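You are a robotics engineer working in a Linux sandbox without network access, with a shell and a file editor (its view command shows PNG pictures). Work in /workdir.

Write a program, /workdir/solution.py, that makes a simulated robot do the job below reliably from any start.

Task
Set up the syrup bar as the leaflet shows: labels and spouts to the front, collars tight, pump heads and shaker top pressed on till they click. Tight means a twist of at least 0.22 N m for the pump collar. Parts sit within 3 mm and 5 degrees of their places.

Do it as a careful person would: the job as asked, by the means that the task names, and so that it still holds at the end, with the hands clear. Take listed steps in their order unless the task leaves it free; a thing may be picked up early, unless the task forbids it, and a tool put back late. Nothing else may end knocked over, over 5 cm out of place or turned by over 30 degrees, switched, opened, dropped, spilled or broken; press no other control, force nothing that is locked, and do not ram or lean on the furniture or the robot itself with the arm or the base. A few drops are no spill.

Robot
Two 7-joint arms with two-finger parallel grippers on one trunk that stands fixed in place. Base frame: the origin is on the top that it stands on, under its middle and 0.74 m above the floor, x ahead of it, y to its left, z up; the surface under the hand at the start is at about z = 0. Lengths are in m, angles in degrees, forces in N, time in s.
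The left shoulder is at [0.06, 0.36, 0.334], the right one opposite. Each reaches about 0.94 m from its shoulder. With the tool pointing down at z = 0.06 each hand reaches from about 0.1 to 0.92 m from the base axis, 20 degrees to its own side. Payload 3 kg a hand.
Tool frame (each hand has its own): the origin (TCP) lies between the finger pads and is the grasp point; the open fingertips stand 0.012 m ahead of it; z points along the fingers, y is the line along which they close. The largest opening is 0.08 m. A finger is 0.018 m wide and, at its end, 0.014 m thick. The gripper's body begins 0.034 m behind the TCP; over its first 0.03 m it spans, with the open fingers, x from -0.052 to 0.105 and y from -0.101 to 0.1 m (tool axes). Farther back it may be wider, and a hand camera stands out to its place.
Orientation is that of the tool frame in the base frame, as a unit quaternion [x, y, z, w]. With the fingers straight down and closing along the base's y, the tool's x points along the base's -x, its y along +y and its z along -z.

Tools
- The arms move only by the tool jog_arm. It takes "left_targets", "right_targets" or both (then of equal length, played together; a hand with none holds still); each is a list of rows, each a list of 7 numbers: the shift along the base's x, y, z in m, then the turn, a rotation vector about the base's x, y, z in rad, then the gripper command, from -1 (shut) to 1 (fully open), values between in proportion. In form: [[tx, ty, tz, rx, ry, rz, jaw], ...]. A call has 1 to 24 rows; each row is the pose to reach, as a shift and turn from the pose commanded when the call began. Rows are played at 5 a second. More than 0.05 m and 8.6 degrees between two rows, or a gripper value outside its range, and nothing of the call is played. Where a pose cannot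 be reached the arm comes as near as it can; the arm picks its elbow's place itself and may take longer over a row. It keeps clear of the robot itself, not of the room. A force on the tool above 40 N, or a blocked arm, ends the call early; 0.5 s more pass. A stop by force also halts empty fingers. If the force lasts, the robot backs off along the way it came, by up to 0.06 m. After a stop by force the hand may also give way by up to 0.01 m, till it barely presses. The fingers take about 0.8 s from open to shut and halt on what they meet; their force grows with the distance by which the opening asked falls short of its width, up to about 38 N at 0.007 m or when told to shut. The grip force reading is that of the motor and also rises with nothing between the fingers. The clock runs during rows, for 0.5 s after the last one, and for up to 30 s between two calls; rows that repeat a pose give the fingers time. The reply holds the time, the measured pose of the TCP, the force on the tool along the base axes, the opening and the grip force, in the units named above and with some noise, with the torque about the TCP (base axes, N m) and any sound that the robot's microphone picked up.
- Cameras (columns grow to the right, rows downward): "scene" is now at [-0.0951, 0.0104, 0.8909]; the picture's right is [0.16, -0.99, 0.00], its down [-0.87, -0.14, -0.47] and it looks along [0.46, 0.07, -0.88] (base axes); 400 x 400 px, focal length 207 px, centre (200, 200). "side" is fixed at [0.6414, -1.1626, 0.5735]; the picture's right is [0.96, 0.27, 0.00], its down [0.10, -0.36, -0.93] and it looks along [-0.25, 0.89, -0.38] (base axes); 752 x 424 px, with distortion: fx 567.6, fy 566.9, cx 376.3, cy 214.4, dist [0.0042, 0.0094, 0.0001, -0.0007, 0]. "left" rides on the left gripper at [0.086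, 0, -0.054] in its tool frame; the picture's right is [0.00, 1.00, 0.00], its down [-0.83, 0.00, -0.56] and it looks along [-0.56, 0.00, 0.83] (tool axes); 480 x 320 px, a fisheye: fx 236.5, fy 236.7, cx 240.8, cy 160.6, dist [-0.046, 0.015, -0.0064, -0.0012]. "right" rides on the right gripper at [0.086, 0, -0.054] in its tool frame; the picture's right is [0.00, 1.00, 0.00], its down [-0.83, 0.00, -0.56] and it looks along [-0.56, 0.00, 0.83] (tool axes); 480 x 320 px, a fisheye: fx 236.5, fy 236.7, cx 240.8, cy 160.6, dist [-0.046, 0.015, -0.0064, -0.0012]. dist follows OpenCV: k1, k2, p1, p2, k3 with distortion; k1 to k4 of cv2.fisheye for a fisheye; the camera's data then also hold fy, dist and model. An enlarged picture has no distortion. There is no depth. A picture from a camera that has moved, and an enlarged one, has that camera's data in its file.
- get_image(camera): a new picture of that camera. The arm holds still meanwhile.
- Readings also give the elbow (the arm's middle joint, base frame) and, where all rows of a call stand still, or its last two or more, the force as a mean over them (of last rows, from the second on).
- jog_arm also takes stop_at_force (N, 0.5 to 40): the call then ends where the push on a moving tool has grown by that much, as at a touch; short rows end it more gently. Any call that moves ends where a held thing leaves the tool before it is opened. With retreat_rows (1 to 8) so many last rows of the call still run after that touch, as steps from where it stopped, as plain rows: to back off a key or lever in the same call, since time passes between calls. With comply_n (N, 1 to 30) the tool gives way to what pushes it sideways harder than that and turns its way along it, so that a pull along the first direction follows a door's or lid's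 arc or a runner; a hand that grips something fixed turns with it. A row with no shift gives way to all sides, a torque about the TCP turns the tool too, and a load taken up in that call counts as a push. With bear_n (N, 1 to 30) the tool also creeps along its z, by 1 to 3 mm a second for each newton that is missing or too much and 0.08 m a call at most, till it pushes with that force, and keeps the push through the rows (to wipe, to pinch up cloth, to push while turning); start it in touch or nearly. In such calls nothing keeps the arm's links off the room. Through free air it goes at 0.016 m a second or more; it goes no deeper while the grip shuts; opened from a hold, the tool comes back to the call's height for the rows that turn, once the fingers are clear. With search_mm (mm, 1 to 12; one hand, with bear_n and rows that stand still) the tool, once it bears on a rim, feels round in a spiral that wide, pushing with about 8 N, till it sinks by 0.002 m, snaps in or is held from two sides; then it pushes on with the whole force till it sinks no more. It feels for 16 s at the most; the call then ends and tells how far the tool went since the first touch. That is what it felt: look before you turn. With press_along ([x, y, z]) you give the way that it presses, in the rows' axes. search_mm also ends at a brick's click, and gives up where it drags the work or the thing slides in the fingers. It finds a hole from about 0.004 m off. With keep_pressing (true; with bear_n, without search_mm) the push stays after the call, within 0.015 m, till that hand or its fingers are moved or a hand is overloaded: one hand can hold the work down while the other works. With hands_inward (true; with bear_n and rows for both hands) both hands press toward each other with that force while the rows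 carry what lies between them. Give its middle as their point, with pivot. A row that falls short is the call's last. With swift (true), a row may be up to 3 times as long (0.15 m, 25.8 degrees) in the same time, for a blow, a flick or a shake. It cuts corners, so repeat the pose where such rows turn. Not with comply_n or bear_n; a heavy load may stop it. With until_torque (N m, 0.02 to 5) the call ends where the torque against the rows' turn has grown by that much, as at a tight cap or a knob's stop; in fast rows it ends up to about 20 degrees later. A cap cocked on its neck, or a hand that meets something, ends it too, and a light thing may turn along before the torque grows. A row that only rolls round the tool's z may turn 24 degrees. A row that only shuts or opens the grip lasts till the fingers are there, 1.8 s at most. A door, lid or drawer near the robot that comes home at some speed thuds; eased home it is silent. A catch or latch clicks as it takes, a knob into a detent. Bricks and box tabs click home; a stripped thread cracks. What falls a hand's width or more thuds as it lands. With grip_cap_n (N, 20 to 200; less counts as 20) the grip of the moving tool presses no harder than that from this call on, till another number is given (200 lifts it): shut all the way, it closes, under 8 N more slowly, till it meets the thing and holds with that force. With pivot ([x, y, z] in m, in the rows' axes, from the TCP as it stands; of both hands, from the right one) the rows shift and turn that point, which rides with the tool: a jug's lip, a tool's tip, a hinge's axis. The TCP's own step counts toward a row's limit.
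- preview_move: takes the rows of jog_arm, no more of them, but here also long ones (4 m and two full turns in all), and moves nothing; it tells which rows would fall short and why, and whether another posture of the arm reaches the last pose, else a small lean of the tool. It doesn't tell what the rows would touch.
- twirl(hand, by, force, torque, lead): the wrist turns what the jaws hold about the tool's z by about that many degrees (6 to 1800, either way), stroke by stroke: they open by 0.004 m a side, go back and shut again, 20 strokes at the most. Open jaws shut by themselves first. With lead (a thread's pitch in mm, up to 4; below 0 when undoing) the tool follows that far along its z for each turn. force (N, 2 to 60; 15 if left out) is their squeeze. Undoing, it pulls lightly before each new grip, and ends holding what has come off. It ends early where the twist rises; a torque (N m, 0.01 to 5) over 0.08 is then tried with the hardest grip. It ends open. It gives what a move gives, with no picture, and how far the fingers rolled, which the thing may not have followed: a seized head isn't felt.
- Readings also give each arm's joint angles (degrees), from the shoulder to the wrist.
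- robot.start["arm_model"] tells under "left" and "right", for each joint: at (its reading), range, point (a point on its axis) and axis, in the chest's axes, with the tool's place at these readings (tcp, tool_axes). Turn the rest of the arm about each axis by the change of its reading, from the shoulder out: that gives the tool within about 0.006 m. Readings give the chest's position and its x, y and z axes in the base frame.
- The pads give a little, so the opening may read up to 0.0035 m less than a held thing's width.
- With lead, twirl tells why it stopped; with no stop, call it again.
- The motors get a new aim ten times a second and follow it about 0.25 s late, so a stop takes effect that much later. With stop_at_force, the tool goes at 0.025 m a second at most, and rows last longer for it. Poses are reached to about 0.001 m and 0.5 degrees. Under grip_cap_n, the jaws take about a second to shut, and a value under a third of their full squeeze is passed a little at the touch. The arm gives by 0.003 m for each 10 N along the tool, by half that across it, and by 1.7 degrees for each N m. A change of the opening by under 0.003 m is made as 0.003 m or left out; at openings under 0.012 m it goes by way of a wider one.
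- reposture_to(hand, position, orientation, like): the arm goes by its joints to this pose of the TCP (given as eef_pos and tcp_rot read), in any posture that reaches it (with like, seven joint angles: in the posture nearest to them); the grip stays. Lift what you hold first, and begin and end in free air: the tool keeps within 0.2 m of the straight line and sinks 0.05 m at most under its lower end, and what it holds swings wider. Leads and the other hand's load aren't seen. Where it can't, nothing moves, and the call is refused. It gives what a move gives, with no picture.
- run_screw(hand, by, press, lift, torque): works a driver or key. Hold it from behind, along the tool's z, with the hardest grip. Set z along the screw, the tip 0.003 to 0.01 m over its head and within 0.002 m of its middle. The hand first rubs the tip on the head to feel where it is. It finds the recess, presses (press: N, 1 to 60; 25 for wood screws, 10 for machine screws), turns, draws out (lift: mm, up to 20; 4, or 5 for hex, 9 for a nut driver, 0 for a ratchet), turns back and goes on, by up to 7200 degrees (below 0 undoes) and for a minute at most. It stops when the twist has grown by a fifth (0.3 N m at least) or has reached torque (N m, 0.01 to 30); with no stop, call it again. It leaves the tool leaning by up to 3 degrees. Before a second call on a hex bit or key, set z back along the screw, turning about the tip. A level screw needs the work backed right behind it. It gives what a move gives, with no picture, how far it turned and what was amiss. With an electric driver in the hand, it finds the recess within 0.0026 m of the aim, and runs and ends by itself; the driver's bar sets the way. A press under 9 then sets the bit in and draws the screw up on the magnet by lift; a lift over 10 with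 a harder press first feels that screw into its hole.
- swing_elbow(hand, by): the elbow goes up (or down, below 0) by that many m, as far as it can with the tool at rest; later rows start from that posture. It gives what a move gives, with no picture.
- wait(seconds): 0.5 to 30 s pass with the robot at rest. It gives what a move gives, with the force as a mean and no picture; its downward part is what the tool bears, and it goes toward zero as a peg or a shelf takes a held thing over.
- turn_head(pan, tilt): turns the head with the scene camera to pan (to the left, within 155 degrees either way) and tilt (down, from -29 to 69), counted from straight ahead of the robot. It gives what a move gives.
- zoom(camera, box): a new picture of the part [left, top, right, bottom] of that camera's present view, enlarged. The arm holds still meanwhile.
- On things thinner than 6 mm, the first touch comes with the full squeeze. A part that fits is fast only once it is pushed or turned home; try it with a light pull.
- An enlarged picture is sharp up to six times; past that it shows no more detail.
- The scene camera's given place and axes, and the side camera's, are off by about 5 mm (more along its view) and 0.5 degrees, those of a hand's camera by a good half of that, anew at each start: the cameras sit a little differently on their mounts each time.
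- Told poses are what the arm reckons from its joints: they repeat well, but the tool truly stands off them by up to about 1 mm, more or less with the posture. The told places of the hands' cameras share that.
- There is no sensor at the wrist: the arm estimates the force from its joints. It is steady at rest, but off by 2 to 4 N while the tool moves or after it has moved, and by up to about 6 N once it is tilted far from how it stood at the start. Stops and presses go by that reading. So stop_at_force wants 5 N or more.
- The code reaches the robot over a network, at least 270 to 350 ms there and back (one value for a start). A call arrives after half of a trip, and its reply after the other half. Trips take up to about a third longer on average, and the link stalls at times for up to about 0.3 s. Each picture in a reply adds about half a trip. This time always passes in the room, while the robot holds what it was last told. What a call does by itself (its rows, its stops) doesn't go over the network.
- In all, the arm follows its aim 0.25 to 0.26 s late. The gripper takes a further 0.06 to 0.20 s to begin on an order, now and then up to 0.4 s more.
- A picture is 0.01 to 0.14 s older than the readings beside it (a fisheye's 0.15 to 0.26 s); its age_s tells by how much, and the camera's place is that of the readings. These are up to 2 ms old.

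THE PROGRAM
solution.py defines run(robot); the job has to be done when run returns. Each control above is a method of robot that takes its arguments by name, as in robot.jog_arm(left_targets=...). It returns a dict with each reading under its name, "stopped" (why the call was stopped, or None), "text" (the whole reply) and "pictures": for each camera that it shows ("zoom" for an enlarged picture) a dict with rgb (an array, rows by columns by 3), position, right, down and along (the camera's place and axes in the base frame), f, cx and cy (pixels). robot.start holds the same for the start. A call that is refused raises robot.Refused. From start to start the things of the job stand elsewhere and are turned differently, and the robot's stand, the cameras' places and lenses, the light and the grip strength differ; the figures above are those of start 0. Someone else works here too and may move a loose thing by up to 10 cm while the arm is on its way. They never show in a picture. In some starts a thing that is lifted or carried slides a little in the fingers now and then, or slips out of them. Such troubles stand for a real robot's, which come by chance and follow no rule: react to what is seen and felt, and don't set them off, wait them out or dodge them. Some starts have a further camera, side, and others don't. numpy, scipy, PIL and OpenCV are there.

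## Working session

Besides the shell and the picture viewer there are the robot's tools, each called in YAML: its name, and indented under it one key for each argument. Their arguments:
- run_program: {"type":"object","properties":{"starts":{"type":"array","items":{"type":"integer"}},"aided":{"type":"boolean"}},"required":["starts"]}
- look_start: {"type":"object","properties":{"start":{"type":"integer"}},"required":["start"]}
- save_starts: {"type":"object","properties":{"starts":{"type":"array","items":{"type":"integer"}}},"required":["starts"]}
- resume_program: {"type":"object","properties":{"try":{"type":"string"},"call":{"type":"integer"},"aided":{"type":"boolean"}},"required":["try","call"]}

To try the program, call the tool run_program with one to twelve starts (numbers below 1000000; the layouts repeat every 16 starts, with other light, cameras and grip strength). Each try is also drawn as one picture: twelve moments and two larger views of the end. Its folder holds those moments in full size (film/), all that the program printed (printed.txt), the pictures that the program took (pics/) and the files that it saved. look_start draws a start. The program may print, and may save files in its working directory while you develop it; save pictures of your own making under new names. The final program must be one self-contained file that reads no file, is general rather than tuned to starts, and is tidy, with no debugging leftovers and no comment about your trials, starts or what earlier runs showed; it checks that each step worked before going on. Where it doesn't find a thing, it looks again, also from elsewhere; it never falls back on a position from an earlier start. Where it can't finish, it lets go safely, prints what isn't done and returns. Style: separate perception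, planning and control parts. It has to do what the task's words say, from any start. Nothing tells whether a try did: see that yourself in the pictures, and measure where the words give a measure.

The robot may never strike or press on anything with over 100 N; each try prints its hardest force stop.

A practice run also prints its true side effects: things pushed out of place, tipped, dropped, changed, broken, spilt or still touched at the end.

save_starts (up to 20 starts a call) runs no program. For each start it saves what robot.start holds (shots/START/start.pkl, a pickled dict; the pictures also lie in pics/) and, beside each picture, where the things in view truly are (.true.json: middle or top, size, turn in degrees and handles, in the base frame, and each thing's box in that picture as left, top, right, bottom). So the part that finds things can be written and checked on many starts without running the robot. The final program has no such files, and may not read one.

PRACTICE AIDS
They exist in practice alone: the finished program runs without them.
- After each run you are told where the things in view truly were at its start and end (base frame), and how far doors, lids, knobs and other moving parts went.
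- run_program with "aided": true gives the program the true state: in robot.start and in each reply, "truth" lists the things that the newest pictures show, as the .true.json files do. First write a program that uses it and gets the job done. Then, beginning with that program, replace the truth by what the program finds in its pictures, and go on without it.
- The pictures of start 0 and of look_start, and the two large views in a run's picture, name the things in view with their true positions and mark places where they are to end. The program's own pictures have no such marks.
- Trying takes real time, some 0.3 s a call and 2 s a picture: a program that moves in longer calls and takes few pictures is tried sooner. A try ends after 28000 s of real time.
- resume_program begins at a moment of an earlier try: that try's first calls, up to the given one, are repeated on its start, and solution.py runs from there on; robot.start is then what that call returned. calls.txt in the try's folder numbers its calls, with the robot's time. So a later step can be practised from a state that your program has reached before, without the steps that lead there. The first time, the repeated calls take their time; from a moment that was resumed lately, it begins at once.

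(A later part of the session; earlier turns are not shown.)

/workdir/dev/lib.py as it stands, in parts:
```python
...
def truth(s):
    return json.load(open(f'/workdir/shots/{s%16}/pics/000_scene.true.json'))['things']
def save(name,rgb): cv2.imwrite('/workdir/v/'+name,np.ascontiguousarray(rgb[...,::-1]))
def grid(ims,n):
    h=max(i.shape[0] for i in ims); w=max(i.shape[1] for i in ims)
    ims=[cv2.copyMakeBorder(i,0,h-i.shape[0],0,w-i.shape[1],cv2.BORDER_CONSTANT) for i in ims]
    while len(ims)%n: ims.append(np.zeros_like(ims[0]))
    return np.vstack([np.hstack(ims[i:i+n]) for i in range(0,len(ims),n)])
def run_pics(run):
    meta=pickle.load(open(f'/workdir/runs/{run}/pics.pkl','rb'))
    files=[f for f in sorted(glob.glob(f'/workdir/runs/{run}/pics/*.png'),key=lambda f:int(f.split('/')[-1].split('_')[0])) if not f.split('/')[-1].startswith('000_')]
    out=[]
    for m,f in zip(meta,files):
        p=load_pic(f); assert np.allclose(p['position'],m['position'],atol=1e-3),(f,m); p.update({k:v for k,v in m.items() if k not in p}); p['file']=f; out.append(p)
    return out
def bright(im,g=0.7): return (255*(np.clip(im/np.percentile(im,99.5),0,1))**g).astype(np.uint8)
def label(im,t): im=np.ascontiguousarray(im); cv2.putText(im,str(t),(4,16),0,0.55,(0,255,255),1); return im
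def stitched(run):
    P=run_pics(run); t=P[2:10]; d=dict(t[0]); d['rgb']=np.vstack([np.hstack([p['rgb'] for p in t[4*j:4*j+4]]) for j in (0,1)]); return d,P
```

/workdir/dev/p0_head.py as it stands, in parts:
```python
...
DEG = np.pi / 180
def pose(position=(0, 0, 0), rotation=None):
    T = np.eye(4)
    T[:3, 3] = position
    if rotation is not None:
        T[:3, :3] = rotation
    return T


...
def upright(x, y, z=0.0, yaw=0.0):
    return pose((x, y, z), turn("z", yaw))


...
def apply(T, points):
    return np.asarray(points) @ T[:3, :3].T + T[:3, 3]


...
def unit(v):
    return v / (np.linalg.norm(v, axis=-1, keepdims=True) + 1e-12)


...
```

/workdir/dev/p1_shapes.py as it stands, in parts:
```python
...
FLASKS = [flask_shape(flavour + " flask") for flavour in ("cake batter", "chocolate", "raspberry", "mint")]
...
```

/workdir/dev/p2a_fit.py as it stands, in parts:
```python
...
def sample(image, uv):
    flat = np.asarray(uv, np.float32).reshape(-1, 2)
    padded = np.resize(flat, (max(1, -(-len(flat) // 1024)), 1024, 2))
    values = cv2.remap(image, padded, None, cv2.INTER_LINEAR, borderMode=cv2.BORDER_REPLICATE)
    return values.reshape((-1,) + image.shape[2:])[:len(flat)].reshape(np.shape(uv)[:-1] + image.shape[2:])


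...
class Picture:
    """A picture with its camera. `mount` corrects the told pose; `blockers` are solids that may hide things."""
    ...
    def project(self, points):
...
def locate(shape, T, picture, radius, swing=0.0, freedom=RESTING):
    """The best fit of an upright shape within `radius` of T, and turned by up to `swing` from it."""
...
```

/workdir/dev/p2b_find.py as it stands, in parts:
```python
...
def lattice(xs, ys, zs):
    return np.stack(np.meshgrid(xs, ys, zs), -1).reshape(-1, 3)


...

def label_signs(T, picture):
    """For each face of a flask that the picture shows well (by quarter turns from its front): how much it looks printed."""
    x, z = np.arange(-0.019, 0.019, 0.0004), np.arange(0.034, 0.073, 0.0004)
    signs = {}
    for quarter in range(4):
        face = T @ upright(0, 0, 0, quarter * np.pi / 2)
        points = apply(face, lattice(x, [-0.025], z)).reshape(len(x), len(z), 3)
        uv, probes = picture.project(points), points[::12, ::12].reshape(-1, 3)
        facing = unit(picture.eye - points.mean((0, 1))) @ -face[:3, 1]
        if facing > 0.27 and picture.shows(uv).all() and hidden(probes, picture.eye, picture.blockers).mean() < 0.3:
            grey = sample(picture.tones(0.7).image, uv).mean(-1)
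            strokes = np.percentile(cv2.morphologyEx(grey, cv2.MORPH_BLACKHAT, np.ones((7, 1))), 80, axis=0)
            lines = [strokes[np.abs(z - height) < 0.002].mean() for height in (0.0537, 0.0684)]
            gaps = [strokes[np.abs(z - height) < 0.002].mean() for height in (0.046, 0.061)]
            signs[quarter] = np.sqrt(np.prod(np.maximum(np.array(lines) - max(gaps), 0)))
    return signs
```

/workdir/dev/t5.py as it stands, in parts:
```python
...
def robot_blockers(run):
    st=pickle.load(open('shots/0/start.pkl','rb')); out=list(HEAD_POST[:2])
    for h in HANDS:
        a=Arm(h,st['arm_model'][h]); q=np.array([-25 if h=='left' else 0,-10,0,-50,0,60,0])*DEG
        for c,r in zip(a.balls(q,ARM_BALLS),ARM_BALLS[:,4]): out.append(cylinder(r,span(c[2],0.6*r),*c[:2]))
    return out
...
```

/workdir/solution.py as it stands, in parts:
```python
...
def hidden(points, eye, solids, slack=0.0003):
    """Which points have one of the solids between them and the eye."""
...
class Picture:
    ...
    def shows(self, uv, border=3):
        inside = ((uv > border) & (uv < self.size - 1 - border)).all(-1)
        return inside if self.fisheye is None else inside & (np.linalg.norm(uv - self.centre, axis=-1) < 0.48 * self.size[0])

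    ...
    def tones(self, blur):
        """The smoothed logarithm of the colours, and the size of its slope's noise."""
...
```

View /workdir/v/a.png

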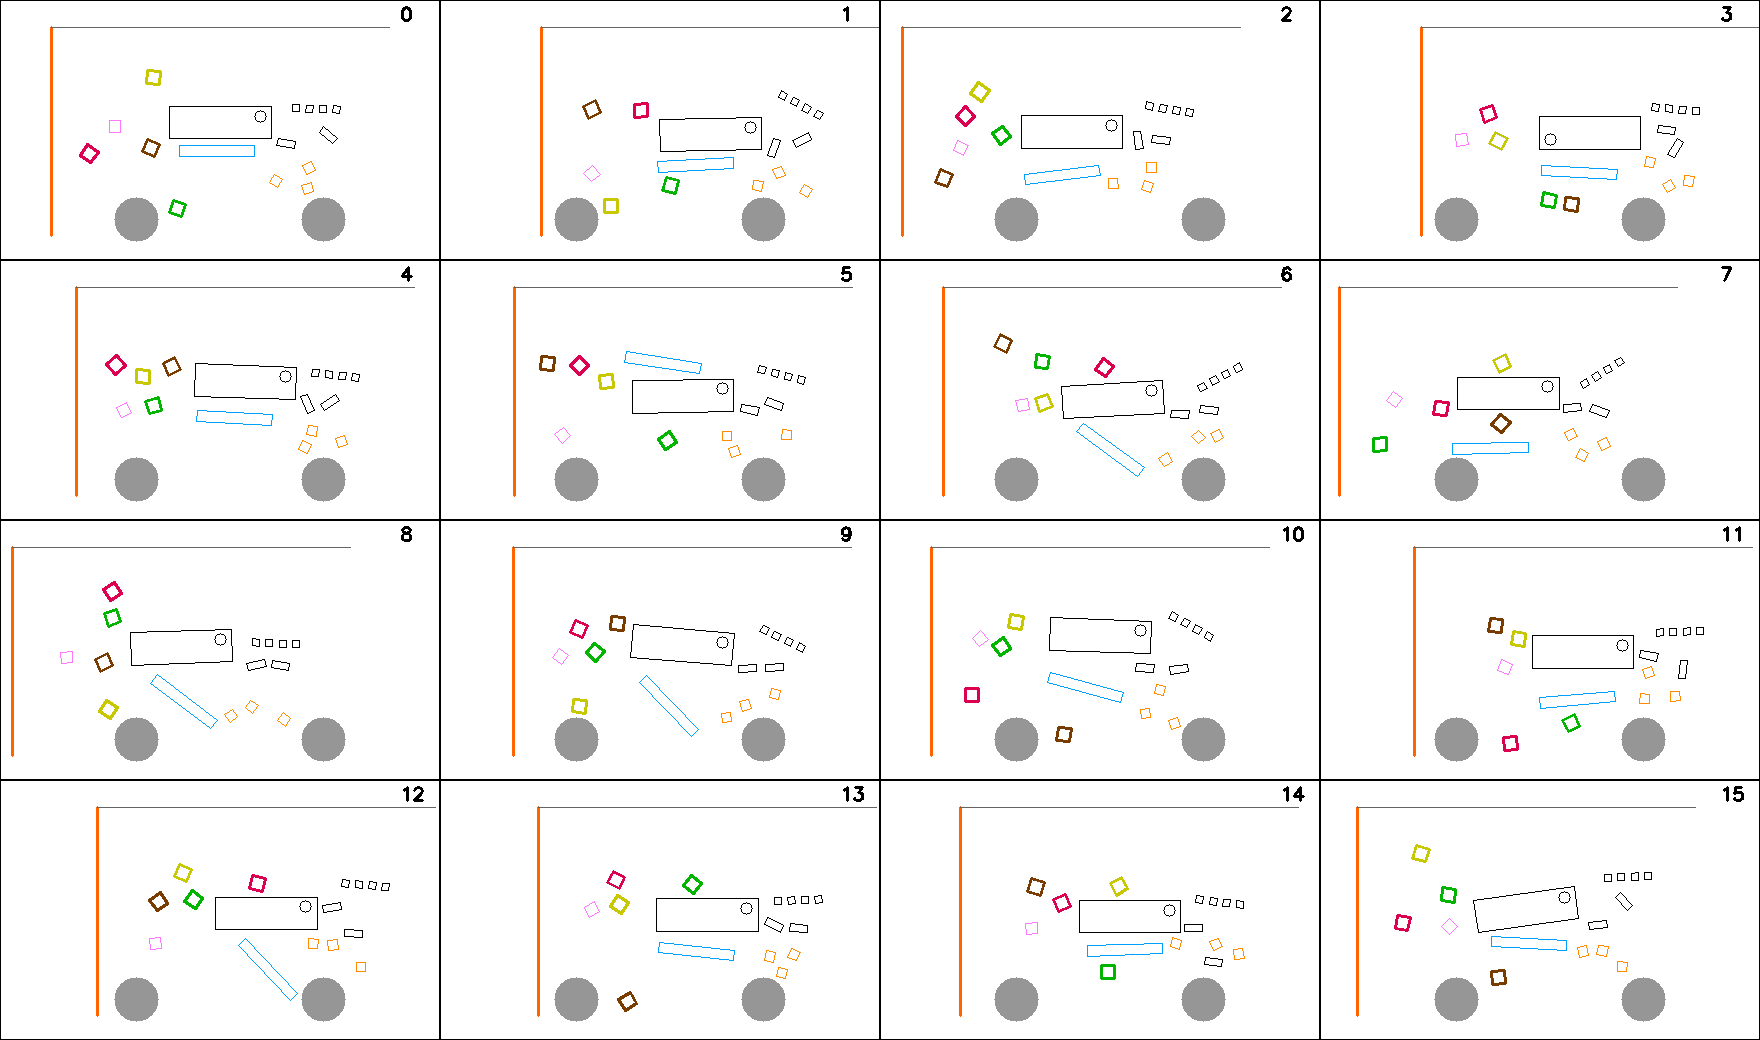

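View /workdir/v/b.png

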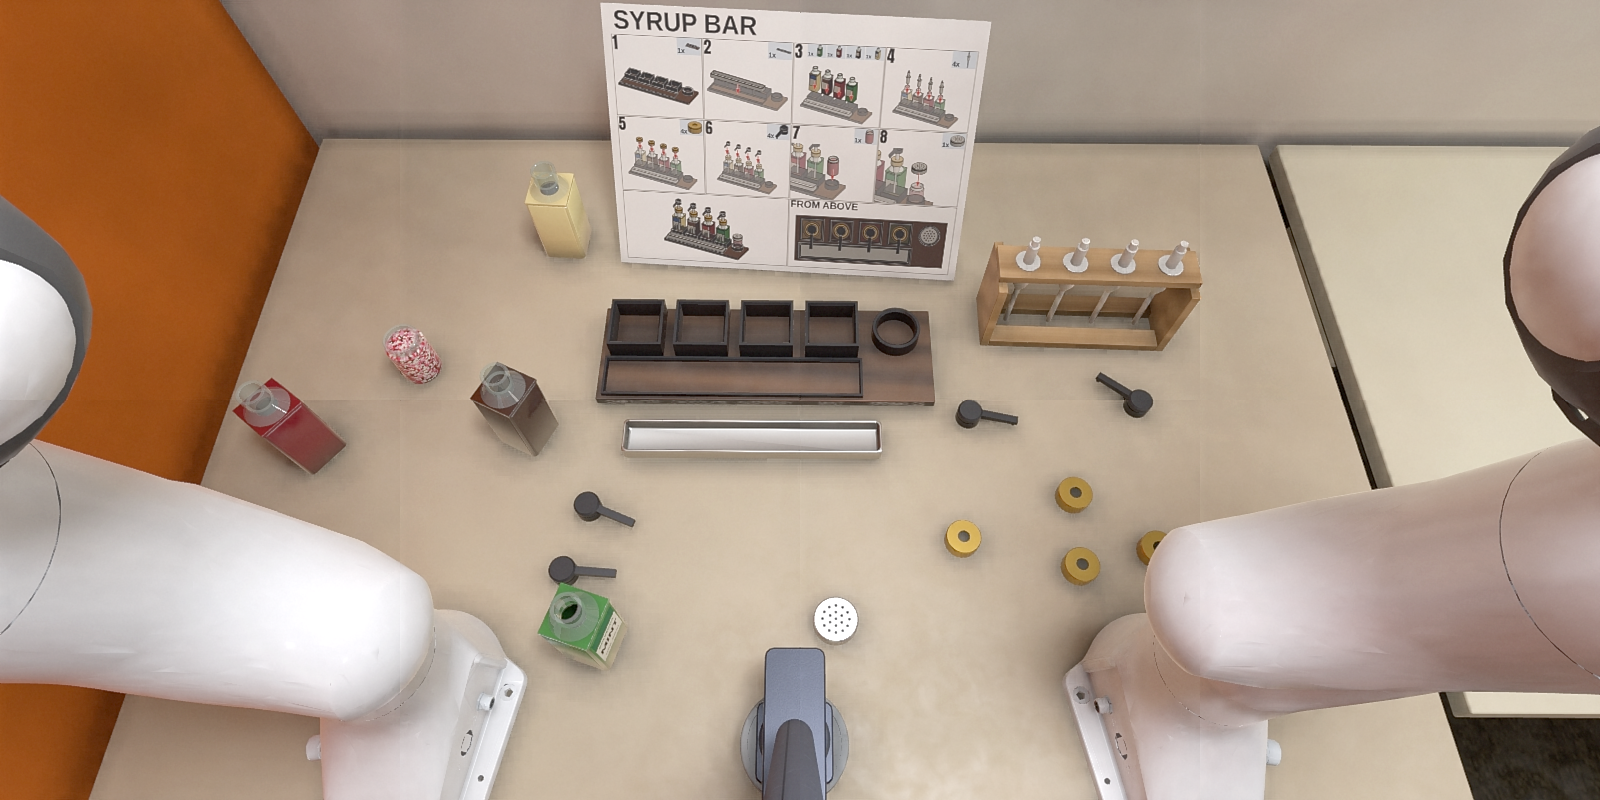

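```bash
cd /workdir; export OMP_NUM_THREADS=1 OPENBLAS_NUM_THREADS=1; cat > dev/t8.py <<'E'
exec(open('dev/t5.py').read().split("if __name__")[0])
B=robot_blockers(0)
for s in range(32,40):
    d,P=stitched(f'007_start{s}'); p=Picture(d,'scene',blockers=B); line=''
    for F in FLASKS:
        t=[t for t in truth(s) if t['name'].split()[0]==F.name.split()[0]][0]
        T=upright(*t['centre'][:2],0,t['yaw']*DEG)
        try: f=locate(F,T,p,0.025,5*DEG)
        except Exception as e: line+=' | -'; continue
        line+=f' | {F.name[:4]} {f.support:.2f} '+' '.join(f'{q}:{v:.3f}' for q,v in label_signs(f.pose,p).items())
    print(s,line)
M=pickle.load(open('v/mounts0.pkl','rb'))
for d in run_pics('006_start0'):
    if d.get('tag') in('flask','cake','flask_full','cake_full'):
        F=FLASKS[d['tag'][0]=='f']; t=[t for t in truth(0) if t['name'].split()[0]==F.name.split()[0]][0]
        p=Picture(d,d['camera'],M[d['camera']]); f=locate(F,upright(*t['centre'][:2],0,t['yaw']*DEG),p,0.01,5*DEG)
        print(d['tag'],round(f.support,2),{q:round(v,3) for q,v in label_signs(f.pose,p).items()})
E
python3 dev/t8.py; grep -h zoom runs/004_start0/calls.txt runs/005_start0/calls.txt | grep -v scene | head -8; sed -n 1,12p runs/005_start0/log.txt | cut -c1-260
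```

```text
32  | cake 0.65 2:0.000 3:0.000 | choc 0.65 2:0.000 | rasp 0.65 3:0.000 | mint 0.65 
33  | cake 0.52  | choc 0.59 3:0.000 | rasp 0.57 1:0.000 | mint 0.54 3:0.000
34  | cake 0.55 3:0.000 | choc 0.00  | rasp 0.63 2:0.000 | mint 0.61 3:0.000
35  | cake 0.62 0:0.000 3:0.000 | choc 0.72  | rasp 0.69 3:0.000 | mint 0.63 
36  | cake 0.53 2:0.000 3:0.000 | choc 0.61 1:0.000 | rasp 0.63 0:0.053 | mint 0.62 2:0.000
37  | cake 0.61 1:0.000 | choc 0.50 1:0.000 2:0.001 | rasp 0.54 1:0.000 | mint 0.53 
38  | cake 0.64 1:0.001 | choc 0.52 0:0.063 3:0.000 | rasp 0.46 2:0.000 3:0.000 | mint 0.50 3:0.000
39  | cake 0.60 1:0.000 | choc 0.51 1:0.000 | rasp 0.57 0:0.055 3:0.000 | mint 0.00 
flask 0.71 {3: np.float32(0.001)}
flask_full 0.58 {3: np.float32(0.0)}
flask 0.72 {0: np.float32(0.247)}
flask_full 0.57 {0: np.float32(0.005)}
flask 0.63 {0: np.float32(0.326)}
flask_full 0.58 {0: np.float32(0.027)}
flask 0.8 {}
flask_full 0.83 {}
cake 0.65 {2: np.float32(0.0)}
3 3.7 s zoom
4 4.2 s zoom
6 5.8 s zoom
7 6.3 s zoom
10 8.8 s zoom
12 10.3 s zoom
17 16.4 s zoom
20 21.7 s zoom
1 reposture_to {'hand': 'right', 'position': [0.5, -0.36, 0.3], 'orientation': [np.float64(0.0), np.float64(1.0), np.float64(0.0), np.float64(6.123233995736766e-17)], 'like': [np.float64(3.835328809018346), np.float64(-16.341007846719076), np.float64(-3.720980
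REP right [0.5, -0.36, 0.3] got [  3.7 -16.5  -3.7 141.6  -1.   54.6   0.8] want [  3.8 -16.3  -3.7 141.4  -1.3  54.9   1. ] dt 2.0 maxdq 39.0 err mm [-0.3 -0.2  0.2] head pan, tilt: [9.1, 62.2]
2 jog_arm {} t 3.0 right [0.4998, -0.3601, 0.3002] [0.001, 1.0, 0.001, 0.001] F [-0.5, -0.6, -1.7] T [0.19, -0.16, -0.18] w 0.08 0.1 q [3.7, -16.5, -3.7, 141.5, -1.1, 54.7, 0.9] []
JOG right [0.5, -0.36, 0.3] got [  3.7 -16.5  -3.7 141.5  -1.1  54.7   0.9] pred [  3.7 -16.5  -3.6 141.5  -1.1  54.8   1. ] err mm [-0.2 -0.1  0.2] None
3 jog_arm {} t 4.5 right [0.5007, -0.3599, 0.2194] [0.001, 1.0, 0.001, 0.001] F [-0.6, 1.6, -1.5] T [-0.07, -0.13, -0.2] w 0.08 0.1 q [3.8, -8.3, -3.9, 146.7, -0.6, 41.5, 0.5] []
JOG right [0.5, -0.36, 0.22] got [  3.8  -8.3  -3.9 146.7  -0.6  41.5   0.5] pred [  3.8  -8.4  -3.9 146.8  -0.7  41.5   0.6] err mm [ 0.7  0.1 -0.6] None
4 jog_arm {} t 6.7 right [0.4997, -0.0989, 0.2502] [0.001, 1.0, -0.001, 0.001] F [-1.9, -1.7, -0.2] T [0.26, -0.11, -0.18] w 0.08 0.1 q [17.2, -0.3, 13.5, 131.9, -0.1, 48.3, 30.9] []
JOG right [0.5, -0.1, 0.25] got [ 17.2  -0.3  13.5 131.9  -0.1  48.3  30.9] pred [ 17.5  -0.2  13.2 131.8  -0.1  48.4  30.9] err mm [-0.3  1.1  0.2] None
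5 jog_arm {} t 8.9 right [0.3494, 0.0491, 0.25] [0.001, 1.0, 0.001, 0.002] F [-0.6, 1.6, -1.5] T [-0.04, -0.03, -0.21] w 0.08 0.1 q [28.6, -2.1, 26.1, 133.9, 1.1, 47.8, 54.0] []
JOG right [0.35, 0.05, 0.25] got [ 28.6  -2.1  26.1 133.9   1.1  47.8  54. ] pred [ 28.7  -2.1  26.  134.    1.1  47.7  54.1] err mm [-0.6 -0.9  0. ] None
6 jog_arm {} t 11.3 right [0.3503, 0.0505, 0.2501] [-0.502, 0.865, -0.001, 0.001] F [-0.6, -0.8, -0.4] T [0.2, -0.16, -0.17] w 0.08 0.1 q [29.6, -1.7, 25.1, 133.5, 0.8, 48.1, -6.1] []
JOG right [0.35, 0.05, 0.25] got [ 29.6  -1.7  25.1 133.5   0.8  48.1  -6.1] pred [ 29.7  -1.8  25.  133.5   0.8  48.   -6.1] err mm [0.3 0.5 0.1] None
```

```bash
cd /workdir; export OMP_NUM_THREADS=1 OPENBLAS_NUM_THREADS=1; cat > dev/t8b.py <<'E'
exec(open('dev/t5.py').read().split("if __name__")[0])
B=robot_blockers(0); ims=[]
def face(T,p,q=0):
    x, z = np.arange(-0.03, 0.03, 0.0004), np.arange(0.11, 0.0, -0.0004)
    pts=apply(T@upright(0,0,0,q*np.pi/2), lattice(x, [-0.025], z)).reshape(len(x), len(z), 3).transpose(1,0,2)
    return sample(bright(p.rgb),p.project(pts))
for s in range(32,40):
    d,P=stitched(f'007_start{s}'); p=Picture(d,'scene',blockers=B)
    for F in FLASKS:
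        t=[t for t in truth(s) if t['name'].split()[0]==F.name.split()[0]][0]
        T=upright(*t['centre'][:2],0,t['yaw']*DEG)
        fc=unit(p.eye-T[:3,3]-[0,0,.05])@-T[:3,1]
        if fc>0.12:
            try: f=locate(F,T,p,0.025,5*DEG)
            except Exception: continue
            ims.append(label(face(f.pose,p),f'{s} {fc:.2f}'))
M=pickle.load(open('v/mounts0.pkl','rb'))
for d in run_pics('006_start0'):
    if d.get('tag') in('flask','cake'):
        F=FLASKS[d['tag'][0]=='f']; t=[t for t in truth(0) if t['name'].split()[0]==F.name.split()[0]][0]
        p=Picture(d,d['camera'],M[d['camera']]); f=locate(F,upright(*t['centre'][:2],0,t['yaw']*DEG),p,0.01,5*DEG)
        fc=unit(p.eye-f.pose[:3,3]-[0,0,.05])@-f.pose[:3,1]
        if fc>.2: ims.append(label(face(f.pose,p),f'hand {fc:.2f}'))
save('a.png',grid(ims,9))
E
python3 dev/t8b.py
```

```text
(no output)
```

View /workdir/v/a.png

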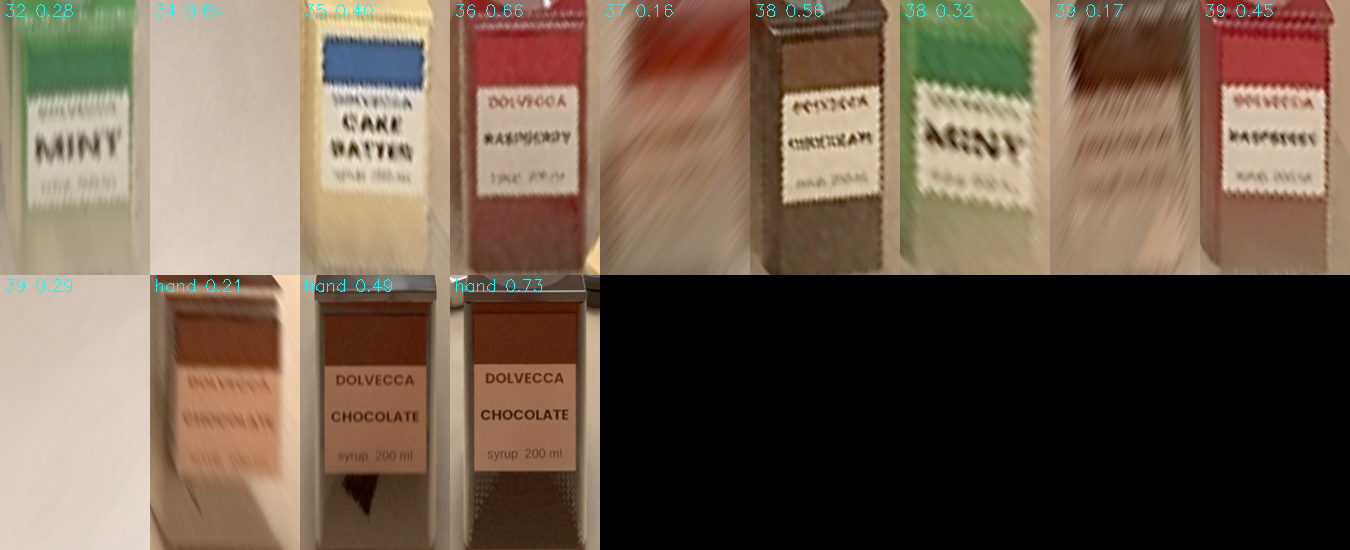

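```bash
cd /workdir; export OMP_NUM_THREADS=1 OPENBLAS_NUM_THREADS=1; python3 - <<'E'
s=open('dev/p2b_find.py').read()
i=s.index('def label_signs')
s=s[:i]+'''def label_signs(T, picture):
    """For each face of a flask that the picture shows well (by quarter turns from its front): how much it looks like
    the label, which has dark lettering on paper under a coloured band."""
    x, z = np.arange(-0.015, 0.015, 0.0004), np.arange(0.036, 0.086, 0.0004)
    signs = {}
    for quarter in range(4):
        face = T @ upright(0, 0, 0, quarter * np.pi / 2)
        points = apply(face, lattice(x, [-0.025], z)).reshape(len(x), len(z), 3)
        uv, probes = picture.project(points), points[::12, ::12].reshape(-1, 3)
        facing = unit(picture.eye - points.mean((0, 1))) @ -face[:3, 1]
        if facing > 0.27 and picture.shows(uv).all() and hidden(probes, picture.eye, picture.blockers).mean() < 0.2:
            colours = sample(picture.tones(0.7).image, uv)
            strokes = cv2.morphologyEx(colours.mean(-1), cv2.MORPH_BLACKHAT, np.ones((1, 31)))
            paper, band = (np.median(colours[:, np.abs(z - height) < 0.004], axis=(0, 1)) for height in (0.067, 0.081))
            signs[quarter] = np.sqrt(np.percentile(strokes[:, np.abs(z - 0.054) < 0.009], 90) * max(0.0, (paper - band).max()))
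    return signs
'''
open('dev/p2b_find.py','w').write(s)
E
python3 dev/t8.py; ls runs/004_start0/pics | head -40 | tr '\n' ' '; grep -n "zoom" runs/004_start0/solution.py | head
```

```text
32  | cake 0.65 2:0.000 3:0.000 | choc 0.65 2:0.000 | rasp 0.65 3:0.028 | mint 0.65 0:0.601
33  | cake 0.52  | choc 0.59 3:0.029 | rasp 0.57 1:0.036 | mint 0.54 3:0.000
34  | cake 0.55 3:0.007 | choc 0.00  | rasp 0.63 2:0.053 | mint 0.61 3:0.042
35  | cake 0.62 0:0.749 3:0.000 | choc 0.72  | rasp 0.69 3:0.000 | mint 0.63 
36  | cake 0.53 2:0.000 3:0.000 | choc 0.61 1:0.042 | rasp 0.63 0:0.616 | mint 0.62 2:0.013
37  | cake 0.61 1:0.000 | choc 0.50 1:0.074 2:0.076 | rasp 0.54 1:0.000 | mint 0.53 
38  | cake 0.64 1:0.000 | choc 0.52 0:0.645 3:0.095 | rasp 0.46 2:0.067 3:0.033 | mint 0.50 3:0.000
39  | cake 0.60 1:0.000 | choc 0.51 1:0.000 | rasp 0.57 0:0.687 3:0.033 | mint 0.00 
flask 0.71 {3: np.float32(0.022)}
flask_full 0.58 {3: np.float32(0.0)}
flask 0.72 {0: np.float32(0.479)}
flask_full 0.57 {0: np.float32(0.384)}
flask 0.63 {0: np.float32(0.594)}
flask_full 0.58 {0: np.float32(0.482)}
flask 0.8 {}
flask_full 0.83 {}
cake 0.65 {2: np.float32(0.006)}
000_left.json 000_left.png 000_right.json 000_right.png 000_scene.json 000_scene.png 000_side.json 000_side.png 002_left.json 002_left.png 003_zoom.json 003_zoom.png 004_zoom.json 004_zoom.png 007_zoom.json 007_zoom.png 008_zoom.json 008_zoom.png 011_zoom.json 011_zoom.png 013_zoom.json 013_zoom.png 018_right.json 018_right.png 019_zoom.json 019_zoom.png 023_zoom.json 023_zoom.png 024_zoom.json 024_zoom.png 028_zoom.json 028_zoom.png 032_right.json 032_right.png 033_zoom.json 033_zoom.png 037_right.json 037_right.png 038_zoom.json 038_zoom.png 16:        if name in('zoom','get_image'): log(s.n,name,kk)
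32:    def zoom_at(s,h,P,half):
37:        return s.call('zoom',camera=h,box=[int(u-1.5*a),int(v-a),int(u+1.5*a),int(v+a)])
45:    x.view('left',P,-25,0,0.22); x.call('get_image',camera='left'); x.zoom_at('left',P,0.075); x.zoom_at('left',[0.335,0.304,0.12],0.03)
46:    x.view('left',P,-25,25,0.24); x.zoom_at('left',[0.335,0.304,0.07],0.08); x.zoom_at('left',[0.335,0.304,0.12],0.03)
49:    x.view('left',P,0,0,0.22); x.zoom_at('left',P,0.045)
50:    x.view('left',P,0,25,0.22); x.zoom_at('left',P,0.045)
54:    x.view('right',P,0,0,0.19); x.call('get_image',camera='right'); x.zoom_at('right',[0.488,-0.254,0.135],0.035)
56:    x.view('right',[0.487,-0.28,0.1],0,30,0.25); x.zoom_at('right',[0.487,-0.28,0.085],0.09);x.zoom_at('right',[0.488,-0.254,0.135],0.04)
59:    x.view('right',P,10,0,0.2); x.zoom_at('right',P,0.035)
```

```bash
cd /workdir; sed -n 30,38p runs/004_start0/solution.py; grep zoom runs/004_start0/log.txt | head -14 | cut -c1-150; for f in 002_left 003_zoom 004_zoom 007_zoom 008_zoom 011_zoom 023_zoom 024_zoom; do cat runs/004_start0/pics/$f.json | tr -d ' \n' | cut -c1-330; echo; done
```

```text
        s.jaw[h]=jaw
        return s.call('jog_arm',**{h+'_targets':[[0]*6+[jaw]]*2},**k)
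    def zoom_at(s,h,P,half):
        p0,R0=s.pose(h); c=R0.T@(np.array(P)-p0)-np.array([0.086,0,-0.054])
        x=c[1]; y=c@[-0.8272,0,-0.5619]; z=c@[-0.5619,0,0.8272]
        r=np.hypot(x,y)+1e-9; th=np.arctan2(r,z); td=th*(1-0.046*th**2)
        u=240.8+236.5*td*x/r; v=160.6+236.5*td*y/r; a=236.5*half/np.linalg.norm(c)
        return s.call('zoom',camera=h,box=[int(u-1.5*a),int(v-a),int(u+1.5*a),int(v+a)])
    def view(s,h,P,yaw,tilt,dist):
3 zoom {'camera': 'left', 'box': [118, 80, 361, 241]}
4 zoom {'camera': 'left', 'box': [185, 145, 294, 217]}
6 zoom {'camera': 'left', 'box': [120, 69, 360, 229]}
7 zoom {'camera': 'left', 'box': [186, 145, 294, 217]}
10 zoom {'camera': 'left', 'box': [314, 114, 416, 182]}
12 zoom {'camera': 'left', 'box': [312, 115, 414, 183]}
17 zoom {'camera': 'right', 'box': [207, 120, 339, 208]}
20 zoom {'camera': 'right', 'box': [110, 76, 358, 241]}
21 zoom {'camera': 'right', 'box': [199, 161, 320, 242]}
24 zoom {'camera': 'right', 'box': [179, 118, 302, 201]}
28 zoom {'camera': 'right', 'box': [232, 75, 328, 139]}
32 zoom {'camera': 'right', 'box': [99, 65, 383, 255]}
{"position":[0.2234,0.3557,0.2723],"right":[0.4213,0.9069,0.0014],"down":[0.75,-0.3493,0.5617],"along":[0.5099,-0.2356,-0.8274],"f":236.5,"cx":240.8,"cy":160.6,"fy":236.7,"dist":[-0.046,0.015,-0.0064,-0.0012],"model":"fisheye","age_s":0.199}

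{"position":[0.2234,0.3557,0.2723],"right":[0.4209,0.9071,0.0007],"down":[0.7504,-0.3486,0.5615],"along":[0.5097,-0.2358,-0.8275],"f":397.6,"cx":243.0,"cy":240.1,"age_s":0.187}

{"position":[0.2234,0.3557,0.2722],"right":[0.4209,0.9071,0.0007],"down":[0.7505,-0.3486,0.5615],"along":[0.5096,-0.2358,-0.8274],"f":997.2,"cx":245.9,"cy":149.3,"age_s":0.198}

{"position":[0.2221,0.3563,0.2709],"right":[0.422,0.9067,0.0001],"down":[0.7458,-0.3472,0.5685],"along":[0.5154,-0.2398,-0.8227],"f":397.4,"cx":241.8,"cy":265.1,"age_s":0.195}

{"position":[0.2221,0.3563,0.2709],"right":[0.4219,0.9067,0.0],"down":[0.7458,-0.3471,0.5686],"along":[0.5155,-0.2399,-0.8227],"f":1006.8,"cx":243.6,"cy":148.4,"age_s":0.206}

{"position":[0.2232,0.3576,0.2708],"right":[0.422,0.9066,0.0004],"down":[0.7458,-0.3473,0.5684],"along":[0.5155,-0.2396,-0.8228],"f":743.4,"cx":-239.3,"cy":292.3,"age_s":0.206}

{"position":[0.2715,-0.2716,0.2276],"right":[0.0016,1.0,-0.003],"down":[0.5505,0.0016,0.8348],"along":[0.8348,-0.003,-0.5505],"f":385.1,"cx":256.5,"cy":244.4,"age_s":0.209}

{"position":[0.2715,-0.2716,0.2276],"right":[0.0015,1.0,-0.003],"down":[0.5508,0.0017,0.8346],"along":[0.8346,-0.003,-0.5508],"f":864.6,"cx":161.8,"cy":75.8,"age_s":0.21}
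```

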